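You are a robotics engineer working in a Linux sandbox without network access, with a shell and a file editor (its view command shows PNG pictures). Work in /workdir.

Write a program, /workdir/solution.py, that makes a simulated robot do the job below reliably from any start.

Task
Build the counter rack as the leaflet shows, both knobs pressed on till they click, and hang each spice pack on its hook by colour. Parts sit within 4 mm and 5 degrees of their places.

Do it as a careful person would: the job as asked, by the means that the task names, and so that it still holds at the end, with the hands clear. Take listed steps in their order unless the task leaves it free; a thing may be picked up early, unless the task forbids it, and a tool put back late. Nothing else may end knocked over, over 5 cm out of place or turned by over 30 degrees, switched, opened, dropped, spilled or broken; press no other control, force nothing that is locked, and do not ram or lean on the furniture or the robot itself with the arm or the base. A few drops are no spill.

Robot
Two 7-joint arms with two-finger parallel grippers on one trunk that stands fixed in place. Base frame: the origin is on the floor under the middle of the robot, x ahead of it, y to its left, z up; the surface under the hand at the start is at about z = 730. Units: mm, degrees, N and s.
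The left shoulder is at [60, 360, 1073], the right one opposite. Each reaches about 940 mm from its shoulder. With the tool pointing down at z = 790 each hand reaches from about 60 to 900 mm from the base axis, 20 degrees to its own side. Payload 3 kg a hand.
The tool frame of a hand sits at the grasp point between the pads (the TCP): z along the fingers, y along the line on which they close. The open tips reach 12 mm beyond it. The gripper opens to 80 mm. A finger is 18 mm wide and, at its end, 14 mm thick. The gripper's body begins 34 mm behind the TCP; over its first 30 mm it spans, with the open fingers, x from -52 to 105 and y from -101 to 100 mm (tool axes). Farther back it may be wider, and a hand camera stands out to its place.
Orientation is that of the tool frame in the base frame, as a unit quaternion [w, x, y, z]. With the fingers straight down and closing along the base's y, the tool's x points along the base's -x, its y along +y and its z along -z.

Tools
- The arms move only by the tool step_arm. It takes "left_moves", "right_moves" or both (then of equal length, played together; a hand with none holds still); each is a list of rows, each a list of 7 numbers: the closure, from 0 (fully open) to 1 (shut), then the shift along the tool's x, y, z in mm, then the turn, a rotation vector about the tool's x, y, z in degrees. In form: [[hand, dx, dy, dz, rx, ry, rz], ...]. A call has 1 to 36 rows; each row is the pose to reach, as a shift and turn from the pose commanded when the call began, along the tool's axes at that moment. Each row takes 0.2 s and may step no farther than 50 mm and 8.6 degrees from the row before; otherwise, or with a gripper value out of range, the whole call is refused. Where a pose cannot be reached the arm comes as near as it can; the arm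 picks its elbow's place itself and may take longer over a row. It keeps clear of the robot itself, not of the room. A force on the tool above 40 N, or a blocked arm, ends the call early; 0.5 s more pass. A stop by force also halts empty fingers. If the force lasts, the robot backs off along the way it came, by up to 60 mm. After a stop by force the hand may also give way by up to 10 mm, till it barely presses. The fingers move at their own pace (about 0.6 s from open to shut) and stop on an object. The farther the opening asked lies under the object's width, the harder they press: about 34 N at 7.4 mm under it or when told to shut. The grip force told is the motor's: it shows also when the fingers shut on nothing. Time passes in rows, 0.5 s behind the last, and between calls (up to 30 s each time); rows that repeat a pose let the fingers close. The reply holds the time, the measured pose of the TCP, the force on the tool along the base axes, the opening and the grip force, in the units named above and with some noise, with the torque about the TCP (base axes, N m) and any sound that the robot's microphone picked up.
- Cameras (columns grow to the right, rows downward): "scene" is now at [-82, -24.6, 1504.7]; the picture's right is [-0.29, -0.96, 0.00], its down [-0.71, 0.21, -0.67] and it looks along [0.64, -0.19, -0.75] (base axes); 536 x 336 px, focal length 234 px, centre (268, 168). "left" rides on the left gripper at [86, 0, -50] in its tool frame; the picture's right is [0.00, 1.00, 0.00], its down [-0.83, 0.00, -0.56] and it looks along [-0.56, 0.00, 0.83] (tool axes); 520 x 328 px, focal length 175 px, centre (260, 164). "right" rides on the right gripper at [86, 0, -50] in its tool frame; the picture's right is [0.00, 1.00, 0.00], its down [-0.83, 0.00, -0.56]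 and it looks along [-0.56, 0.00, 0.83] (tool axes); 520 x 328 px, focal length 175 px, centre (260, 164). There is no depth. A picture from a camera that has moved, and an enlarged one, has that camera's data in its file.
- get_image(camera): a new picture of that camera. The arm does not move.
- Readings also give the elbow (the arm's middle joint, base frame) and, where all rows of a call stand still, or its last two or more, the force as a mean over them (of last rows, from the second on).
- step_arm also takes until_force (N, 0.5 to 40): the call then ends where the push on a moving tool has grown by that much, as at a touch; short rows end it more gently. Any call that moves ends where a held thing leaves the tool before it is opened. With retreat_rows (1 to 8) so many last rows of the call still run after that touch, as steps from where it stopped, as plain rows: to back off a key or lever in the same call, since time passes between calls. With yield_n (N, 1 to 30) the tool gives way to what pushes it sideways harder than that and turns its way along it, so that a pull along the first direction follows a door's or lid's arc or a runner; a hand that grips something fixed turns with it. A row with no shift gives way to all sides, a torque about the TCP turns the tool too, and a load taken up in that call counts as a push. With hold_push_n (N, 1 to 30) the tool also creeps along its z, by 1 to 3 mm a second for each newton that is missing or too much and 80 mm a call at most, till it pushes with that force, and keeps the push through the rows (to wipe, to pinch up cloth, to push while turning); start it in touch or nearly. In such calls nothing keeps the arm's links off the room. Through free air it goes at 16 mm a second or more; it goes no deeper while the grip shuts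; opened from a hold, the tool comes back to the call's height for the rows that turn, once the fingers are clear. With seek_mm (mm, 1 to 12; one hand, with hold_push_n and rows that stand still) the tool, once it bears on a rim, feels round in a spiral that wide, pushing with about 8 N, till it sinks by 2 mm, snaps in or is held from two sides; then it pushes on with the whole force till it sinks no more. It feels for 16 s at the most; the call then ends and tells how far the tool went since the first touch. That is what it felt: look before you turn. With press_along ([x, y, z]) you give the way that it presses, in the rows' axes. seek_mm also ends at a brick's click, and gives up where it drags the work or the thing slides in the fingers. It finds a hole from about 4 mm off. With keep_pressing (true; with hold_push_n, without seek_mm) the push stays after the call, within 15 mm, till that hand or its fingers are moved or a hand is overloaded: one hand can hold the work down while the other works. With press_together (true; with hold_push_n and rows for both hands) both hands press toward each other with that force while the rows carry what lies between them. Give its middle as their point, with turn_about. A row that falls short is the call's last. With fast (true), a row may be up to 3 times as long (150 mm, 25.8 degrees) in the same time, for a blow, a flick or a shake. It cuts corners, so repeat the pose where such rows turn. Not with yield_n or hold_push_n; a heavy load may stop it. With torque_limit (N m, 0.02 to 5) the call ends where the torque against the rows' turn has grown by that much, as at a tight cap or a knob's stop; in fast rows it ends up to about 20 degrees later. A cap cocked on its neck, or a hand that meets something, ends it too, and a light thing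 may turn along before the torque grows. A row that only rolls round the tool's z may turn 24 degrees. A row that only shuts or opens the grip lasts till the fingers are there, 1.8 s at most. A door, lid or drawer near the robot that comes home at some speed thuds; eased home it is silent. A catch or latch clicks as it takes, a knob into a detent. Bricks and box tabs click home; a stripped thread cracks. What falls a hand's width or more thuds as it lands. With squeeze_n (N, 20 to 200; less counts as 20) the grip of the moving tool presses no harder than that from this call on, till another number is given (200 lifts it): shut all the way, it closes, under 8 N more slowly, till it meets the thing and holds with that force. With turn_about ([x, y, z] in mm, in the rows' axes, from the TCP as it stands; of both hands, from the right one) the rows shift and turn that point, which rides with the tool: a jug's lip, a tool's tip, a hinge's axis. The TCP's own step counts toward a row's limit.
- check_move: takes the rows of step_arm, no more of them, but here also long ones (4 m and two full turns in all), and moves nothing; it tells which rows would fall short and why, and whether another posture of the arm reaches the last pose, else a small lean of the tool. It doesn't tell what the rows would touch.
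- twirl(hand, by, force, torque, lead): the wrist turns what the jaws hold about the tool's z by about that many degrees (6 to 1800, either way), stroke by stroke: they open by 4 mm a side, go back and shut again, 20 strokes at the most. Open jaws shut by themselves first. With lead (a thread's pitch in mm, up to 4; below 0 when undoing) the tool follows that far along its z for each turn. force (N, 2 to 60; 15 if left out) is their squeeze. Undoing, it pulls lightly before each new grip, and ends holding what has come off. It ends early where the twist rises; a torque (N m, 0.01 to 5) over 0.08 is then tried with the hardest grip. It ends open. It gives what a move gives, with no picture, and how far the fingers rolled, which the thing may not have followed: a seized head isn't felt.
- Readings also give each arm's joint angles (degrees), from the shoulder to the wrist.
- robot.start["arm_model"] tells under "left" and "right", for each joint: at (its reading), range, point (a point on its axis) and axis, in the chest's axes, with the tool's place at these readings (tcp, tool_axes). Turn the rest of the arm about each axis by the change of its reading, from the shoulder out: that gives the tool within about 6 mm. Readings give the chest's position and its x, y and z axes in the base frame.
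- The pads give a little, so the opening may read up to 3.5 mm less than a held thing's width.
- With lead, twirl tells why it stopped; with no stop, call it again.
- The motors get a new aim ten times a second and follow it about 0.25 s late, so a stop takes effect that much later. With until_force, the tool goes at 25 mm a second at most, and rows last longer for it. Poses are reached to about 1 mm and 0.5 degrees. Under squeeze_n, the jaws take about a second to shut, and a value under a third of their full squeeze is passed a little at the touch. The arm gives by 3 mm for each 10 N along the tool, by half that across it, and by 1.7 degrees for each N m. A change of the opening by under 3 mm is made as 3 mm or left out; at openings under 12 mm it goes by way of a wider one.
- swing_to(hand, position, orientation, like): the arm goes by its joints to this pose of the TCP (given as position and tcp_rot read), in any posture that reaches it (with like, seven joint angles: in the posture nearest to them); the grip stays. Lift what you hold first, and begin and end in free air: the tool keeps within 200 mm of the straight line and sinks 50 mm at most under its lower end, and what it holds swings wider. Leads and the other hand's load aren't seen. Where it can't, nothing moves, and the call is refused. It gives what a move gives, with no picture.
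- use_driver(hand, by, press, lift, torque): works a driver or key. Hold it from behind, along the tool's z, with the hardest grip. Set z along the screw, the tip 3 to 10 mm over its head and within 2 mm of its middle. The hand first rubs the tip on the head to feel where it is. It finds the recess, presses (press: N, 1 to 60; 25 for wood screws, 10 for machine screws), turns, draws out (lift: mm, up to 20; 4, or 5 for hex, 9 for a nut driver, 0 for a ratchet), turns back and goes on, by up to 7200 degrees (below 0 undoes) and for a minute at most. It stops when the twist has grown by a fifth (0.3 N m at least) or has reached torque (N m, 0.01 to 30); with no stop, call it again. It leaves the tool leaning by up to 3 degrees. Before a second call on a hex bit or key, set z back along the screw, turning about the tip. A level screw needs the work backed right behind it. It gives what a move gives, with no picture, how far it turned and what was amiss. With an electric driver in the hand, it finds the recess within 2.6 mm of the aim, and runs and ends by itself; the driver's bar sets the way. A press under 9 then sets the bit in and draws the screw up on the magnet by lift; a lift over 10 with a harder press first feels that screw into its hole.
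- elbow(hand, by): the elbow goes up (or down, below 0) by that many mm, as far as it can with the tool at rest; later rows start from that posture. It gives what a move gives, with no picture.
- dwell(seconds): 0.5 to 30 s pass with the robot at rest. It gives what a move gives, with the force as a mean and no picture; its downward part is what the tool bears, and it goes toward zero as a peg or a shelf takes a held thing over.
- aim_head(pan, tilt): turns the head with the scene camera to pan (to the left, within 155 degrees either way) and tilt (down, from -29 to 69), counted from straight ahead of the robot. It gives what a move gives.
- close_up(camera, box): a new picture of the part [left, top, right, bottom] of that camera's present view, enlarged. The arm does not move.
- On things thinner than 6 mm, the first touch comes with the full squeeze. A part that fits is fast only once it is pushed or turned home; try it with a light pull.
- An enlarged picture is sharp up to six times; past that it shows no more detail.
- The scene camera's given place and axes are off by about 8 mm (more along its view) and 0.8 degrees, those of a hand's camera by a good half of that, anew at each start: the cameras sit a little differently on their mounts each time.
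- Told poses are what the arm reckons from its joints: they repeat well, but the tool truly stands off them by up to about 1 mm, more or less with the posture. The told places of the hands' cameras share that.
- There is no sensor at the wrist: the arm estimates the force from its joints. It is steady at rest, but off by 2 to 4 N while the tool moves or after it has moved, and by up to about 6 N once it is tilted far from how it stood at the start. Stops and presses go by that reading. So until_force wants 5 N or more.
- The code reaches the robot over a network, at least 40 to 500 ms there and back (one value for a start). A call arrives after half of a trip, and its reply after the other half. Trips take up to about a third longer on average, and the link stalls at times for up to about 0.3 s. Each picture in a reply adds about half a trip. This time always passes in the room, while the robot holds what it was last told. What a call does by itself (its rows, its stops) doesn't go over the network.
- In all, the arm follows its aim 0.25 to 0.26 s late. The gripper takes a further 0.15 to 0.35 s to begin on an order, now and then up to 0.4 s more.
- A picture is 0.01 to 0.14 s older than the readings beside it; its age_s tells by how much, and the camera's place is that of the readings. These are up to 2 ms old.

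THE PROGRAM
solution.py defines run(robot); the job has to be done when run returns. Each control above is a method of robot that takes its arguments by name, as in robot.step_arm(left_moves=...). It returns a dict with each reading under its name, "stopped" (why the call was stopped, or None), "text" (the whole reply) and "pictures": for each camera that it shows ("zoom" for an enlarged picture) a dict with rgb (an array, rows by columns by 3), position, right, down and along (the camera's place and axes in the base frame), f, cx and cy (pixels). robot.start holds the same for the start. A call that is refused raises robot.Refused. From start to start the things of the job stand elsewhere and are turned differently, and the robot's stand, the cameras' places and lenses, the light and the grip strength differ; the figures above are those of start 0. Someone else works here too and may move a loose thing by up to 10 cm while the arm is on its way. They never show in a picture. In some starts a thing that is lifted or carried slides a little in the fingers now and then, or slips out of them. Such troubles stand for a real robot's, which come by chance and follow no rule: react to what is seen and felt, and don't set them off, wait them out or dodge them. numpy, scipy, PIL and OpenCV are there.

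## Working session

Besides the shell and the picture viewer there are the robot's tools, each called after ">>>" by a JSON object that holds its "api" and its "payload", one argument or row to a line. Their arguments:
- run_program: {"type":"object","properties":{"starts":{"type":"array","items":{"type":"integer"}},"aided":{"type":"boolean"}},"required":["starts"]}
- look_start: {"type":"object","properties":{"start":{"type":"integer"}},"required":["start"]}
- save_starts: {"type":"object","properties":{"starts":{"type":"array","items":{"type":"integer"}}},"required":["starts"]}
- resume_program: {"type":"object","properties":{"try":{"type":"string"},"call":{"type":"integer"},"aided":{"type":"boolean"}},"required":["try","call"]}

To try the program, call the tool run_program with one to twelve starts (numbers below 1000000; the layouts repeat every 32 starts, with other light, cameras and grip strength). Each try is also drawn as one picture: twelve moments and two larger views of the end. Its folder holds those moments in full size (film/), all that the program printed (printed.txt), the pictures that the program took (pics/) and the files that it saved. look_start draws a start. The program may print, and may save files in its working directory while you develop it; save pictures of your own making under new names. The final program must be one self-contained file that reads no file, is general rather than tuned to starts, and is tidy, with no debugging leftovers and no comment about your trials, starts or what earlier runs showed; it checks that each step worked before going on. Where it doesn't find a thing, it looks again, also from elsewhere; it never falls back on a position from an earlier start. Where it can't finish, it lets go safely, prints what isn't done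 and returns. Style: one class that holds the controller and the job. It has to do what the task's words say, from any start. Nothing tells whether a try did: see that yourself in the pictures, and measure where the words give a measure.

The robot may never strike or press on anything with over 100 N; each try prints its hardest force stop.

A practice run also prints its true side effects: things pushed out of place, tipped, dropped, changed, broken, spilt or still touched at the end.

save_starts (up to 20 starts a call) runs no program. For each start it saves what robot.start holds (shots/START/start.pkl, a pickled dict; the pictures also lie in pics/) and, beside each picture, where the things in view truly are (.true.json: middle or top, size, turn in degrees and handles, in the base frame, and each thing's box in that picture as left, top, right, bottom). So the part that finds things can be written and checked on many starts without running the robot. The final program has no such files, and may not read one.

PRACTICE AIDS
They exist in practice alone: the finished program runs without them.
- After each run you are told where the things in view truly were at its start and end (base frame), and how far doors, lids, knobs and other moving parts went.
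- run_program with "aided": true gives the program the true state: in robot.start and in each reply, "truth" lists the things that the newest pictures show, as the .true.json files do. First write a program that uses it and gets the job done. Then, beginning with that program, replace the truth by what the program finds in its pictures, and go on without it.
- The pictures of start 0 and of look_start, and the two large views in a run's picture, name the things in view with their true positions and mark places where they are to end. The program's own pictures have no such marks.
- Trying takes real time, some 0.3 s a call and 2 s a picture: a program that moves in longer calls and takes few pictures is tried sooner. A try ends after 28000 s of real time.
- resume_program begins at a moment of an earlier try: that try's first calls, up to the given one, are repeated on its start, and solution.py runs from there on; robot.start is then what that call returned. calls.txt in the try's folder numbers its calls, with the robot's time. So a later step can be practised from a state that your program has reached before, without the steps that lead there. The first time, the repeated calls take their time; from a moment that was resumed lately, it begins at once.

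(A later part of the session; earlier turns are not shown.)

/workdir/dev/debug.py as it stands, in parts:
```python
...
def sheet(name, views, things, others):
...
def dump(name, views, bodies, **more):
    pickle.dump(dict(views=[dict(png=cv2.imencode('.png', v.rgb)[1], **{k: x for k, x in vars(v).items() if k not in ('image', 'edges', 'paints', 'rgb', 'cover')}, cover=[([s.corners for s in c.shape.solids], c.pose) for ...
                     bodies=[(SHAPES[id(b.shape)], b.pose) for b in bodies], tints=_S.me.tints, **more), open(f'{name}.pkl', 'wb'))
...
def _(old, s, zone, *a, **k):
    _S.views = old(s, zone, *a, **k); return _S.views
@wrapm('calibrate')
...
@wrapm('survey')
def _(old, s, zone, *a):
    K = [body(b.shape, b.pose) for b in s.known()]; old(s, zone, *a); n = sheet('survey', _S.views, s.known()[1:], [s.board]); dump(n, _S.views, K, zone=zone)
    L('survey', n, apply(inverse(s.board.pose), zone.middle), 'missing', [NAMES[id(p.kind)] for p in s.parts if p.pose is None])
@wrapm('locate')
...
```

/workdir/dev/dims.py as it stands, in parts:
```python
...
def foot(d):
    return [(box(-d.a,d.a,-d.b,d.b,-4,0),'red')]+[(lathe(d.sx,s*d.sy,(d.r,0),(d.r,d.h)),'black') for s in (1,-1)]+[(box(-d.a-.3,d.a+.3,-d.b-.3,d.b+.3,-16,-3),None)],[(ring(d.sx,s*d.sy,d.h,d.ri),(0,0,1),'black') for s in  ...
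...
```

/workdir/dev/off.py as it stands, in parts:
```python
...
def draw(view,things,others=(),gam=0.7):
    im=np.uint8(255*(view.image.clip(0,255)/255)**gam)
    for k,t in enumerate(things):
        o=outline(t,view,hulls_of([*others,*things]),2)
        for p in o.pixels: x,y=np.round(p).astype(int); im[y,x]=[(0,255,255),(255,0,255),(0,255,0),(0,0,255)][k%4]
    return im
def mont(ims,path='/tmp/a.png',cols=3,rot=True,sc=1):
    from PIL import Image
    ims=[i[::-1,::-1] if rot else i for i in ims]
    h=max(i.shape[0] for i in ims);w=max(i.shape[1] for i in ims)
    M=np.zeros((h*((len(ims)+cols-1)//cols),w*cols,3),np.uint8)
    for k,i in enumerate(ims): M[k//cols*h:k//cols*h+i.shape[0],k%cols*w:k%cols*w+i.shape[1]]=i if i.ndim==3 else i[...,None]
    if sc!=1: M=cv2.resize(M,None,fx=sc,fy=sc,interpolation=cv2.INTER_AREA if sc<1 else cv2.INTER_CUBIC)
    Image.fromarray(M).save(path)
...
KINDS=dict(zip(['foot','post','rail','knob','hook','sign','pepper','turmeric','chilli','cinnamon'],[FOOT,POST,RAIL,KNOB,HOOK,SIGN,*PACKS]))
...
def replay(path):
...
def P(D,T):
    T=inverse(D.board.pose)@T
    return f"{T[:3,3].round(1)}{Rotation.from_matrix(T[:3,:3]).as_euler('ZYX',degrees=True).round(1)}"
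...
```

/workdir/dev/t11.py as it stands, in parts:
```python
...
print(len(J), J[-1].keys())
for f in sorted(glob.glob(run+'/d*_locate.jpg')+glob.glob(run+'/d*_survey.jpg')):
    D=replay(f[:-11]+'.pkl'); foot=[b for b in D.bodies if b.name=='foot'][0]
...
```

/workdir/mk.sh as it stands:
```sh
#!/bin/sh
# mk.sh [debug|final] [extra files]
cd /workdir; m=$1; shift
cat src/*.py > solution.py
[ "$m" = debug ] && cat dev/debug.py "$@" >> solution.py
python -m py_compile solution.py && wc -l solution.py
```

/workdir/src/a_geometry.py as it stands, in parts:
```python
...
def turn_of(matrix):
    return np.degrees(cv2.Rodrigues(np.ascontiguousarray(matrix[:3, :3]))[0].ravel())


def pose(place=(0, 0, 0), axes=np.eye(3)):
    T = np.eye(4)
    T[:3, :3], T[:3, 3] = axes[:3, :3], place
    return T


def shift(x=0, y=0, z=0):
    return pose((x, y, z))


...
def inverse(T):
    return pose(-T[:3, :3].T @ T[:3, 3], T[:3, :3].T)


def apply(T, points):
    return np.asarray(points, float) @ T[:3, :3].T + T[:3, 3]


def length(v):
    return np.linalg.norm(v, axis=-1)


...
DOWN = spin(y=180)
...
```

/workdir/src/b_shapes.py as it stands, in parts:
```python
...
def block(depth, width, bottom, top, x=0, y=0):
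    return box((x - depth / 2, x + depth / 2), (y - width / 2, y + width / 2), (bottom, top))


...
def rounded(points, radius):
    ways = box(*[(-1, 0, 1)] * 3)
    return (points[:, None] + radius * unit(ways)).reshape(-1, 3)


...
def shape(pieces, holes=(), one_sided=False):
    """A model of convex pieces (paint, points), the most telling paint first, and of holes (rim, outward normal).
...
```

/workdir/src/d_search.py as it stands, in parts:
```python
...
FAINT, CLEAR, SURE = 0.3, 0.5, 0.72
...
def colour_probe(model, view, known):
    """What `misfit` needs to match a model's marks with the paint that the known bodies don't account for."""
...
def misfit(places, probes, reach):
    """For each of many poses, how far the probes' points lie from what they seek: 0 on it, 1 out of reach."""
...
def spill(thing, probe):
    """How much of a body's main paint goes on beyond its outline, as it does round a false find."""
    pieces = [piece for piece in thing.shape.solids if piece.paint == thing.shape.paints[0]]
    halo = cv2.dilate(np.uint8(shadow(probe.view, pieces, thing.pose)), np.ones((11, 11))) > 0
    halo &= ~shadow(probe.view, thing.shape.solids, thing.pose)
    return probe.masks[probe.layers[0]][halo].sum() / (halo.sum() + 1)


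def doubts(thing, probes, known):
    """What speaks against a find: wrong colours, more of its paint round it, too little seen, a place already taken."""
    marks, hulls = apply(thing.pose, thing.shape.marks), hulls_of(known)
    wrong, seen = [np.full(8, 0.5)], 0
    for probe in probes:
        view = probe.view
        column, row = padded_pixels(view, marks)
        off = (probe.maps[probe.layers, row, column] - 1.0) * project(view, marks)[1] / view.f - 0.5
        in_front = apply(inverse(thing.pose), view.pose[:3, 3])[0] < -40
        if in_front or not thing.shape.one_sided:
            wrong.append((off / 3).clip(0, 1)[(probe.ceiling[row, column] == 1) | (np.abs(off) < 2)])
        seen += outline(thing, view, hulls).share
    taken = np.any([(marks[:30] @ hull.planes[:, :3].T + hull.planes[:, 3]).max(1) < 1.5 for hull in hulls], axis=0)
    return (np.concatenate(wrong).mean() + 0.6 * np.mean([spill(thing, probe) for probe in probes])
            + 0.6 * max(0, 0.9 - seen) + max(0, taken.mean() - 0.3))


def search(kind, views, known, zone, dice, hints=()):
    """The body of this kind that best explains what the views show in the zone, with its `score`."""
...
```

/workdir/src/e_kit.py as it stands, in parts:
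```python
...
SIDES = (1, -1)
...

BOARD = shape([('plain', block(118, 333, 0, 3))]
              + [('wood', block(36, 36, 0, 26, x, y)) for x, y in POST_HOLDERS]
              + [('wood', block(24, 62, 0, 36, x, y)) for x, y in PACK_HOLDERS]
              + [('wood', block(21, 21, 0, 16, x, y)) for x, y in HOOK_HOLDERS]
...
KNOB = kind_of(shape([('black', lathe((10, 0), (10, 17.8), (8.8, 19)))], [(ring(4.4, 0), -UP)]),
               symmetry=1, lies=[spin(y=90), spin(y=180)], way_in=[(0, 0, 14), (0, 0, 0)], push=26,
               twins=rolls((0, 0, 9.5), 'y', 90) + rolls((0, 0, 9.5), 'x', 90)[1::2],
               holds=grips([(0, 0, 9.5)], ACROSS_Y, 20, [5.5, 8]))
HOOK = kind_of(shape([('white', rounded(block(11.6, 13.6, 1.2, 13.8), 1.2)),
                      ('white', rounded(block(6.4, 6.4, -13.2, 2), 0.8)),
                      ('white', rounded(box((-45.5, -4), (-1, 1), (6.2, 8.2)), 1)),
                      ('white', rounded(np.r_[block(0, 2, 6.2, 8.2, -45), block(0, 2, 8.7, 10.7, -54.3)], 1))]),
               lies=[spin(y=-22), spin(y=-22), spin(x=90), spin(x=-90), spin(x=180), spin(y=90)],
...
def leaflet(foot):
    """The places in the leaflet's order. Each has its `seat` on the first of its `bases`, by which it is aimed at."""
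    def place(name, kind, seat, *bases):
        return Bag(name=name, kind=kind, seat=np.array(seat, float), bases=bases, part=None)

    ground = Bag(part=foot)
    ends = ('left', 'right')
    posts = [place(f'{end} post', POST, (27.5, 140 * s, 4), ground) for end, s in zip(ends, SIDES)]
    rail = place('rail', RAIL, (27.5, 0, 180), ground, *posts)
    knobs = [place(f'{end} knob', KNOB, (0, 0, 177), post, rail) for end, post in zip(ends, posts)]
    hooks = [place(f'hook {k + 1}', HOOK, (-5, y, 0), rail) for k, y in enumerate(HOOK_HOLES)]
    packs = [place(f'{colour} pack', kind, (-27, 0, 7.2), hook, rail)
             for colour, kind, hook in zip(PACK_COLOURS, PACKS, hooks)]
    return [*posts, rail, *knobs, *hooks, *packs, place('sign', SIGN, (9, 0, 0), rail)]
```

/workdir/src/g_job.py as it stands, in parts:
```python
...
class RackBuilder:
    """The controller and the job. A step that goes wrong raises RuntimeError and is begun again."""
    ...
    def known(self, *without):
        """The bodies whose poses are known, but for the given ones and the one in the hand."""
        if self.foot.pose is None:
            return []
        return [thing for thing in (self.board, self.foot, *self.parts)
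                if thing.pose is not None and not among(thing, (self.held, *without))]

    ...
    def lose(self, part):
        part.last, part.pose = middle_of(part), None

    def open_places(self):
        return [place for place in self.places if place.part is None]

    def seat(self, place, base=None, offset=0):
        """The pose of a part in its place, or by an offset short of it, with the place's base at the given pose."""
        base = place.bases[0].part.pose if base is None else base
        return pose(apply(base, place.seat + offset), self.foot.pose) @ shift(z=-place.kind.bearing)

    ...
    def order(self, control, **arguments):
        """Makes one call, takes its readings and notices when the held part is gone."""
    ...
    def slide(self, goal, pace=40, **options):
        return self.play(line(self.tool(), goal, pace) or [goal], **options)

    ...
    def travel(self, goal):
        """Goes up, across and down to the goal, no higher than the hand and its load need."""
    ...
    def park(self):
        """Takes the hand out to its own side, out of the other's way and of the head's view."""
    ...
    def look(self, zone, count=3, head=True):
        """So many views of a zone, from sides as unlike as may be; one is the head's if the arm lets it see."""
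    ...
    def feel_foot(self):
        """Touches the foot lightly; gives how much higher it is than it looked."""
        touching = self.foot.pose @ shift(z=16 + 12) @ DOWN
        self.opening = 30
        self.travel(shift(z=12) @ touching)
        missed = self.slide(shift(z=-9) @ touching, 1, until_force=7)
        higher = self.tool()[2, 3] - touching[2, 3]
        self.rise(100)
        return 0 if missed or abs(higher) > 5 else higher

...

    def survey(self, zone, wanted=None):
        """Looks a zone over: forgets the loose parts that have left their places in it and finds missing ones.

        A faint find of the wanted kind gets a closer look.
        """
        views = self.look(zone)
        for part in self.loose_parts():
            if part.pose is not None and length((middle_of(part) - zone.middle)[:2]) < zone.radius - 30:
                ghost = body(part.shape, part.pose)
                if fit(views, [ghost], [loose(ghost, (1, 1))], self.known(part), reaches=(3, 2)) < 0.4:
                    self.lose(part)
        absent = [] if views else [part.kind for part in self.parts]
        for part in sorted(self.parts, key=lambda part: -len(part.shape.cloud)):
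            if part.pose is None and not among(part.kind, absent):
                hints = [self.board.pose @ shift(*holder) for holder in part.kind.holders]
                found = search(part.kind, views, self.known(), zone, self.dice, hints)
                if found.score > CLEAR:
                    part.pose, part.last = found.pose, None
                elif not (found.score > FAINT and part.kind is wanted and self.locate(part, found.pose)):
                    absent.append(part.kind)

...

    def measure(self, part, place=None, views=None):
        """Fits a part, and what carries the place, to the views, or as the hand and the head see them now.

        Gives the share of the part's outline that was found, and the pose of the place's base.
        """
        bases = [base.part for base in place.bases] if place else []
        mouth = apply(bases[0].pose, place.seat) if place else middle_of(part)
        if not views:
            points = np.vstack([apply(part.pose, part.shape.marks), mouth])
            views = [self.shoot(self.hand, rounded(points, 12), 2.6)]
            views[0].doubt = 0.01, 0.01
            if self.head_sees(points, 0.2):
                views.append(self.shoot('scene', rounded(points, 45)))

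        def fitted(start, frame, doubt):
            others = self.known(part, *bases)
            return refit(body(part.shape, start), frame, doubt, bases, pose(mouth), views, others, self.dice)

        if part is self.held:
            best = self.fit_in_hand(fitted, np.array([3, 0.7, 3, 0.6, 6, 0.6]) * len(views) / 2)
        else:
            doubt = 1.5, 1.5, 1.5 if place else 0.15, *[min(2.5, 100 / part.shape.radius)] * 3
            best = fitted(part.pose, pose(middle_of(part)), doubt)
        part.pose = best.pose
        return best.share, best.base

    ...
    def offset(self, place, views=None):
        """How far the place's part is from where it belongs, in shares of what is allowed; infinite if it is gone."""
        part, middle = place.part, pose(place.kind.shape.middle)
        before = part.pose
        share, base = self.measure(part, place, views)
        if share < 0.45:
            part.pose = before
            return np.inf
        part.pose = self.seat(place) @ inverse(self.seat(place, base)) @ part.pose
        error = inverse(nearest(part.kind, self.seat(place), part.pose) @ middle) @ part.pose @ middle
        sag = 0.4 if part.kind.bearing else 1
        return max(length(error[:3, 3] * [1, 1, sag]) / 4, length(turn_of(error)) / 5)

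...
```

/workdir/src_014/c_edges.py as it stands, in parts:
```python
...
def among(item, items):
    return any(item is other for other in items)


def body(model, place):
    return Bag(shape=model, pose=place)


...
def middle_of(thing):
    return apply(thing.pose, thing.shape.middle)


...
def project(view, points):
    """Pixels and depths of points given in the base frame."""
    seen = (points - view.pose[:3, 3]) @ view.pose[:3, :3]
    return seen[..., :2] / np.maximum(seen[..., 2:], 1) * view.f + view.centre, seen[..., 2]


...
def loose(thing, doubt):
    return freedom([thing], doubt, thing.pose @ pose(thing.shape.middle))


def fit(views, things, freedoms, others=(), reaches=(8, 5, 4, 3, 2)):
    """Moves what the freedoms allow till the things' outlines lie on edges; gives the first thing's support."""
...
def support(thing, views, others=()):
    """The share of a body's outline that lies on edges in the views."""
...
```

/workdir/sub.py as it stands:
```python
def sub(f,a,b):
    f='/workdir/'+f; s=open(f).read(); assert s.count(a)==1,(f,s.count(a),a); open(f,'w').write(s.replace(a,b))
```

View /tmp/a.png

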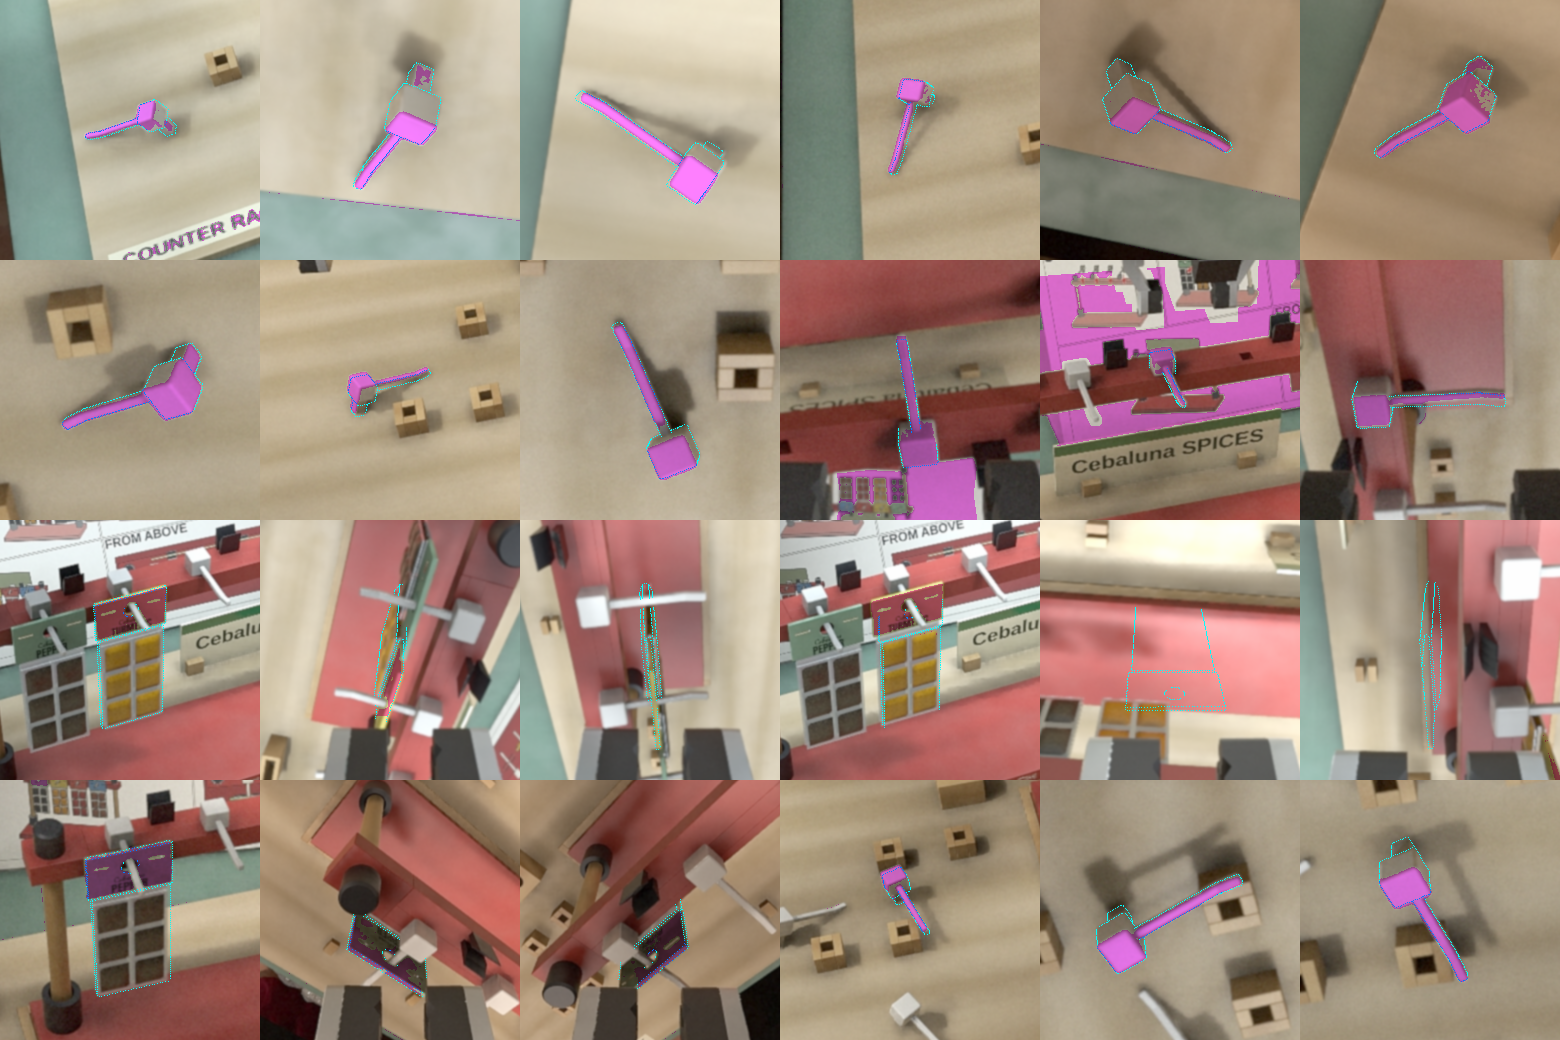

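```bash
cd /workdir && python - <<'E'
from sub import sub
f='src/e_kit.py'
sub(f,"""                      ('white', rounded(block(6.4, 6.4, -13.2, 2), 0.8)),
""","")
sub(f,"block(0, 2, 8.7, 10.7, -54.3)], 1))]),","block(0, 2, 8.7, 10.7, -54.3)], 1)),\n                      ('cream', rounded(block(6.4, 6.4, -13.2, 2), 0.8))]),")
sub(f,"(-27, 0, 7.2), hook, rail)","(-27.5, 0, 7.2), hook, rail)")
sub(f,"""BOARD = shape([('plain', block(118, 333, 0, 3))]
""","""BOARD = shape([('plain', block(118, 333, 0, 3))]
              + [('wood', block(5, 332, 0.5, 2.5, 56 * s)) for s in SIDES]
""")
f='src/g_job.py'
sub(f,'''        sag = 0.4 if part.kind.bearing else 1
        return max(length(error[:3, 3] * [1, 1, sag]) / 4, length(turn_of(error)) / 5)''','''        sagging = (0.7, 1, 0.4) if part.kind.bearing else 1
        return max(length(error[:3, 3] * sagging) / 4, length(turn_of(error)) / 5)''')
s=open(f).read()
a,b=s.index('    def survey(self'),s.index('    def measure(self')
s=s[:a]+'''    def survey(self, zones, wanted):
        """Looks zones over: forgets the loose parts that have left their places in them and finds missing ones.

        A faint find of the wanted kind gets a closer look.
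        """
        looks = [(zone, self.look(zone)) for zone in zones]
        for (zone, views), part in product(looks, self.loose_parts()):
            if views and part.pose is not None and length((middle_of(part) - zone.middle)[:2]) < zone.radius - 30:
                ghost = body(part.shape, part.pose)
                if fit(views, [ghost], [loose(ghost, (1, 1))], self.known(part), reaches=(3, 2)) < 0.4:
                    self.lose(part)
        absent = []
        for part in sorted(self.parts, key=lambda part: -len(part.shape.cloud)):
            if part.pose is None and not among(part.kind, absent):
                found = self.best_find(part.kind, looks)
                if found.score > CLEAR:
                    part.pose, part.last = found.pose, None
                elif not (found.score > FAINT and part.kind is wanted and self.locate(part, found.pose)):
                    absent.append(part.kind)

    def best_find(self, kind, looks):
        hints = [self.board.pose @ shift(*holder) for holder in kind.holders]
        hints += [self.seat(place) for place in self.open_places()[:1] if place.kind is kind]
        finds = [search(kind, views, self.known(), zone, self.dice, hints) for zone, views in looks if views]
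        return max(finds, key=lambda found: found.score, default=Bag(score=-1))

    def loose_parts(self):
        return [part for part in self.parts if not among(part, [place.part for place in self.places])]

    def seek(self, kind):
        """The loose parts of a kind. Lost parts are sought where they were last, then all over the board."""
        def at_hand():
            return [part for part in self.loose_parts() if part.kind is kind and part.pose is not None]

        def around(x, y, radius):
            return self.zone(apply(self.board.pose, (x, y, 20)), radius)

        for part in self.parts:
            if part.pose is None and part.last is not None:
                x, y, _ = apply(inverse(self.board.pose), part.last)
                self.survey([around(x, y, 130 + part.shape.radius / 2)], part.kind)
                part.last = None
        if not at_hand():
            self.survey([around(-45, y, 230) for y in (-270, 0, 290)], kind)
        for y, x in product((200, 400, 0, -200, -400), (-160, 50)):
            if not at_hand():
                self.survey([around(x, y, 160)], kind)
        return at_hand()

    def locate(self, part, hint):
        """Takes a close look from three sides at where a part should be; True if it is there."""
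        zone = self.zone(apply(hint, part.shape.middle), part.shape.radius + 25)
        views = self.look(zone)
        found = views and search(part.kind, views, self.known(part), zone, self.dice, [hint])
        if found and found.score > 0.4:
            part.pose, part.last = found.pose, None
            return True
        return False

'''+s[b:]
open(f,'w').write(s)
f='dev/debug.py'
sub(f,"    _S.views = old(s, zone, *a, **k); return _S.views","    _S.views = old(s, zone, *a, **k); zone.views = _S.views; return _S.views")
sub(f,'''def _(old, s, zone, *a):
    K = [body(b.shape, b.pose) for b in s.known()]; old(s, zone, *a); n = sheet('survey', _S.views, s.known()[1:], [s.board]); dump(n, _S.views, K, zone=zone)
''','''def _(old, s, zones, *a):
    K = [body(b.shape, b.pose) for b in s.known()]; old(s, zones, *a)
    for zone in zones: V = vars(zone).pop('views'); n = sheet('survey', V, s.known()[1:], [s.board]); dump(n, V, K, zone=zone)
''')
E
cd dev; cat > t7.py <<'E'
from off import *
N=dict(post=2,knob=2,hook=4)
for r in sys.argv[1:]:
    out=[]; DS=[replay(f.replace('_survey.jpg','.pkl')) for f in sorted(glob.glob(r+'/d*_survey.jpg'))[:3]]; K=list(DS[0].bodies); t0=time.time()
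    for n,k in sorted(KINDS.items(),key=lambda x:-len(x[1].shape.cloud))[1:]:
        for i in range(N.get(n,1)+(n in N)):
            t=max((search(k,D.views,K,D.zone,np.random.default_rng(0),[D.board.pose@shift(*h) for h in k.holders]) for D in DS),key=lambda t:t.score)
            extra=i==N.get(n,1)
            out.append(f'{"!"*extra}{n[:4]} {t.score*100:.0f}'+(P(DS[0],t.pose).replace('  ',' ') if .3<t.score and (extra or t.score<.55) else ''))
            if t.score<.5 or extra: break
            K.append(t)
    print(r[-8:],len(K)-2,round(time.time()-t0),'; '.join(out),flush=True)
E
(python t7.py ../runs/016_start{0,7,8,15} > /tmp/o1 &  python t7.py ../runs/014_start{3,5,6} > /tmp/o2; wait; cat /tmp/o1 /tmp/o2)
```

```text
6_start0 14 24 rail 78; pepp 65; turm 72; chil 67; cinn 75; sign 80; post 82; post 78; !post 51[-143.5 517.6  13.2][-90.1 59.5 -90.1]; hook 77; hook 79; hook 77; hook 62; !hook 37[-224.5 391.4  34.2][ 75.2 20.9 148.4]; knob 92; knob 86; !knob 44[-154.2 -153.3  -0.7][ 14.  1. -70.]
6_start7 13 23 rail 75; pepp 69; turm 73; chil 63; cinn 68; sign 80; post 81; post 79; !post 22; hook 84; hook 78; hook 73; hook 78; !hook 17; knob 91; knob 12
6_start8 13 23 rail 75; pepp 62; turm 67; chil 66; cinn 65; sign 80; post 80; post 72; !post 33[ 75.4 517.7  8.6][ 86.1 81.5 -93.7]; hook 70; hook 67; hook 74; hook 71; !hook 41[-198.9 418.4  8.3][ 92.9  2.8 -147.8]; knob 52[-228.6 267.2  3.5][-92.9 33.9 -64.5]; knob 43[-148.  -71.4  -2.7][-47.3 44.3 -3.7]
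_start15 14 33 rail 78; pepp 64; turm 68; chil 67; cinn 74; sign 78; post 85; post 83; !post 28; hook 82; hook 79; hook 83; hook 74; !hook -1; knob 92; knob 91; !knob 30
4_start3 14 27 rail 73; pepp 62; turm 66; chil 64; cinn 71; sign 71; post 79; post 76; !post 37[ 5.7 515.6 11.7][ 96.6 78.4 -83.6]; hook 78; hook 76; hook 73; hook 71; !hook -13; knob 90; knob 84; !knob 50[-150.5 -145.1  1.1][119.8 -15.7 -35.3]
4_start5 14 26 rail 80; pepp 64; turm 65; chil 65; cinn 69; sign 79; post 83; post 78; !post 46[ 7.1 515.6 17.6][ 89.2 27.5 -91. ]; hook 75; hook 73; hook 79; hook 65; !hook 39[-223.6 399.4  29.5][-112.7 -20.8 -142.7]; knob 88; knob 87; !knob 44[-102.3 -156.7  11.8][-46.3 44. 120.2]
4_start6 14 28 rail 73; pepp 63; turm 62; chil 63; cinn 67; sign 77; post 76; post 74; !post 43[-158.5 517.3  13. ][-90.1 55.4 -90.1]; hook 77; hook 74; hook 69; hook 70; !hook 35[-232.5 397.6  36.6][143.4 -41.7 -50.4]; knob 84; knob 84; !knob 14
```

```bash
cd /workdir && python - <<'E'
from sub import sub
f='src/d_search.py'
sub(f,".max(1) < 1.5 for hull in hulls], axis=0)",".max(1) < -0.5 for hull in hulls], axis=0)")
sub(f,"max(0, taken.mean() - 0.3))","1.5 * max(0, taken.mean() - 0.12))")
E
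cd dev; cat > t18.py <<'E'
from off import *
ims=[]
for f,h in (('d001',shift(-202,-233,0)),('d003',shift(-219,264,0))):
    D=replay('../runs/016_start8/'+f+'.pkl'); k=KNOB
    t=search(k,D.views,D.bodies,D.zone,np.random.default_rng(0),[D.board.pose@h])
    pr=[colour_probe(k.shape,v,D.bodies) for v in D.views]
    print(f,round(t.score,2),P(D,t.pose),'sup',np.round([support(t,[v],D.bodies) for v in D.views],2),'dbt',round(doubts(t,pr,D.bodies),2),'spill',np.round([spill(t,p) for p in pr],2),'mis',np.round([misfit(t.pose[None],[p],3)[0] for p in pr],2))
    for v,p in zip(D.views,pr):
        im=draw(v,[t],D.bodies); m=p.masks[p.layers[0]]; im[m,1]=im[m,1]//2
        c,r=project(v,middle_of(t))[0].astype(int); c=np.clip(c,80,440); r=np.clip(r,80,248)
        ims.append(im[r-80:r+80,c-80:c+80])
mont(ims,cols=6,rot=False,sc=1.4)
E
python t18.py
```

```text
d001 0.44 [-202.5 -232.5   -0.1][-1.7  1.7  4.8] sup [0.46 0.97 0.7 ] dbt 0.27 spill [0. 0. 0.] mis [0.56 0.22 0.52]
d003 0.7 [-219.5  264.1   -0.8][ 6.7 -1.1  0.2] sup [0.87 0.84 0.87] dbt 0.18 spill [0.09 0.16 0.  ] mis [0.09 0.33 0.4 ]
```

View /tmp/a.png

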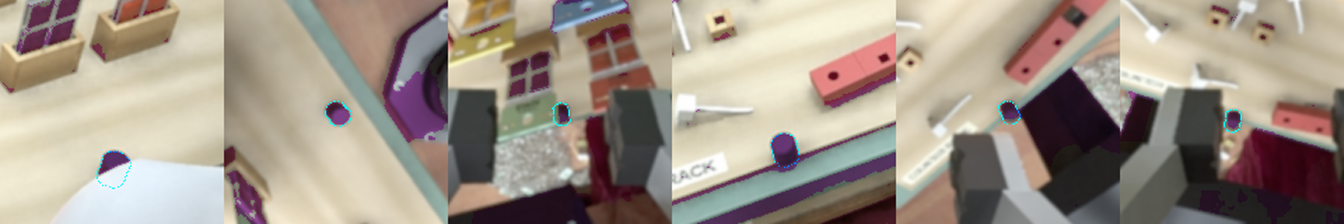

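```bash
cd /workdir && python - <<'E'
from sub import sub
f='src/g_job.py'
sub(f,'''        self.travel(shift(z=12) @ touching)
        missed = self.slide(shift(z=-9) @ touching, 1, until_force=7)''','''        self.travel(shift(z=14) @ touching)
        missed = self.slide(shift(z=-16) @ touching, 1, until_force=7)''')
sub(f,"abs(higher) > 5 else","abs(higher) > 11 else")
E
cat > dev/x_lean.py <<'E'
RESUME = '/workdir/runs/016_start7/state_535.pkl'
def _build(s):
    def T(tag, full=False):
        r = s.robot.get_image(camera='scene'); t = r['truth']
        if full: print([x for x in t if x['name'] in ('card sign', 'hook rail', 'pepper pack')])
        print(tag, round(r['time_s']), *[f"{x['name'][-4:]} {x['centre'][0]-498:.1f},{x['centre'][2]:.0f} t{x.get('tilt')};" for x in t if x['name'] in ('card sign', 'hook rail', 'display hook', 'pepper pack', 'rack foot')])
    s.park(); T('start', True)
    s.order('dwell', seconds=30); T('dwell')
    # push the right knob backwards with shut fingers
    s.opening = 0
    for extra in (3, 5):
        for y in (140, -140):
            at = s.foot.pose @ shift(27.5 - 10 - 9, y, 190 + 10) @ DOWN
            s.travel(shift(x=-12) @ at); s.slide(shift(x=extra) @ at, 2); s.slide(shift(x=-12) @ at, 2)
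        s.park(); T(f'pushed {extra}')
    s.order('dwell', seconds=30); T('dwell')
    s.order('dwell', seconds=30); T('dwell')
    s.order('dwell', seconds=30); T('dwell')
RackBuilder.build = _build
E
./mk.sh debug dev/x_lean.py; sed -n '533,537p' runs/016_start7/calls.txt
```

```text
1882 solution.py
533 814.8 s step_arm
534 815.0 s close_up
535 815.2 s close_up
536 820.0 s step_arm
537 820.2 s close_up
```

>>> {"api": "resume_program", "payload": {
  "try": "016_start7",
  "call": 535,
  "aided": true
}}

```text
start 7: the program ran to its end; ended at 821 s after 3 calls; force stops 1, the hardest at 40 N; side effects: none; picture: runs/017_start7/film.png
truly, at the start (base frame, mm): rack post middle [570.0, -65.0, 833.0], turned -90.0 degrees; rack post middle [570.0, -495.0, 833.0], turned -90.0 degrees; hook rail middle [376.0, -287.0, 761.0], turned 85.0 degrees; display hook middle [481.0, -55.0, 756.0], turned -90.0 degrees; pepper pack middle [410.0, -520.0, 802.0], turned -90.0 degrees; display hook middle [396.0, 0.0, 756.0], turned -90.0 degrees; turmeric pack middle [500.0, -520.0, 802.0], turned -90.0 degrees; display hook middle [507.0, 31.0, 745.0], turned 111.0 degrees; chilli pack middle [410.0, -608.0, 802.0], turned -90.0 degrees; display hook middle [432.0, 74.0, 745.0], turned -88.0 degrees; cinnamon pack middle [500.0, -608.0, 802.0], turned -90.0 degrees; card sign middle [605.0, -280.0, 767.0], turned -90.0 degrees; rack foot middle [498.0, -280.0, 763.0], turned -90.0 degrees; counter rack work board middle [455.0, -280.0, 753.0], turned -90.0 degrees; counter rack leaflet middle [784.0, -285.0, 863.0], turned -85.0 degrees; kitchen scale tare button middle [614.0, 345.0, 779.0], slid to -0.0 (shut 0.0, open 2.0)
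truly, at the end (base frame, mm): rack post middle [525.0, -140.0, 838.0], turned 38.0 degrees; rack post middle [524.0, -420.0, 838.0], turned 29.0 degrees; hook rail middle [523.0, -281.0, 921.0], turned -90.0 degrees; display hook middle [493.0, -185.0, 918.0], turned -90.0 degrees; pepper pack middle [492.0, -185.0, 871.0], turned -90.0 degrees; display hook middle [493.0, -249.0, 918.0], turned -90.0 degrees; turmeric pack middle [491.0, -249.0, 871.0], turned -90.0 degrees; display hook middle [493.0, -312.0, 918.0], turned -90.0 degrees; chilli pack middle [491.0, -313.0, 871.0], turned -90.0 degrees; display hook middle [493.0, -376.0, 918.0], turned -90.0 degrees; cinnamon pack middle [492.0, -377.0, 871.0], turned -90.0 degrees; card sign middle [529.0, -281.0, 948.0], turned -90.0 degrees; post knob middle [523.0, -140.0, 930.0], turned 62.0 degrees; post knob middle [523.0, -420.0, 930.0], turned 93.0 degrees; label card middle [600.0, 705.0, 761.0], its own corners [[565.0, 736.0, 760.0], [584.0, 661.0, 760.0], [635.0, 673.0, 760.0], [616.0, 749.0, 760.0]], 100% lying open
truly, parts that move: kitchen scale tare button slides from 0 (shut) to 2 (open) mm: -0 at the start, -0 to -0 on the way, -0 at the end
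[{'name': 'hook rail', 'centre': [523.0, -281.0, 921.0], 'size': [312.0, 29.0, 34.0], 'yaw': -90.0, 'tilt': 2, 'foot_top_z': [904.0, 939.0]}, {'name': 'pepper pack', 'centre': [492.0, -185.0, 871.0], 'size': [56.0, 10.0, 125.0], 'yaw': -90.0, 'tilt': 1, 'foot_top_z': [808.0, 933.0]}, {'name': 'card sign', 'centre': [529.0, -281.0, 948.0], 'size': [200.0, 2.0, 55.0], 'yaw': -90.0, 'tilt': 4, 'foot_top_z': [920.0, 975.0]}]
Traceback (most recent call last):
  File "solution.py", line 1861, in run
    try: s.build()
         ~~~~~~~^^
  File "solution.py", line 1870, in _build
    s.park(); T('start', True)
              ~^^^^^^^^^^^^^^^
  File "solution.py", line 1869, in T
    print(tag, round(r['time_s']), *[f"{x['name'][-4:]} {x['centre'][0]-498:.1f},{x['centre'][2]:.0f} t{x.get('tilt')};" for x in t if x['name'] in ('card sign', 'hook rail', 'display hook', 'pepper pack', 'rack foot')])
                     ~^^^^^^^^^^
KeyError: 'time_s'

838s cpu 2
```

```bash
cd /workdir && ls && cat dev/x_lean.py && cat mk.sh && wc -l src/*.py
```

```text
__pycache__
data
dev
mk.sh
mont.py
pics
runs
shots
solution.py
src
src_014
start0
sub.py
tr.py
RESUME = '/workdir/runs/016_start7/state_535.pkl'
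def _build(s):
    def T(tag, full=False):
        r = s.robot.get_image(camera='scene'); t = r['truth']
        if full: print([x for x in t if x['name'] in ('card sign', 'hook rail', 'pepper pack')])
        print(tag, round(r['time_s']), *[f"{x['name'][-4:]} {x['centre'][0]-498:.1f},{x['centre'][2]:.0f} t{x.get('tilt')};" for x in t if x['name'] in ('card sign', 'hook rail', 'display hook', 'pepper pack', 'rack foot')])
    s.park(); T('start', True)
    s.order('dwell', seconds=30); T('dwell')
    # push the right knob backwards with shut fingers
    s.opening = 0
    for extra in (3, 5):
        for y in (140, -140):
            at = s.foot.pose @ shift(27.5 - 10 - 9, y, 190 + 10) @ DOWN
            s.travel(shift(x=-12) @ at); s.slide(shift(x=extra) @ at, 2); s.slide(shift(x=-12) @ at, 2)
        s.park(); T(f'pushed {extra}')
    s.order('dwell', seconds=30); T('dwell')
    s.order('dwell', seconds=30); T('dwell')
    s.order('dwell', seconds=30); T('dwell')
RackBuilder.build = _build
#!/bin/sh
# mk.sh [debug|final] [extra files]
cd /workdir; m=$1; shift
cat src/*.py > solution.py
[ "$m" = debug ] && cat dev/debug.py "$@" >> solution.py
python -m py_compile solution.py && wc -l solution.py
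  151 src/a_geometry.py
   84 src/b_shapes.py
  197 src/c_edges.py
  282 src/d_search.py
  119 src/e_kit.py
  226 src/f_plan.py
  653 src/g_job.py
 1712 total
```

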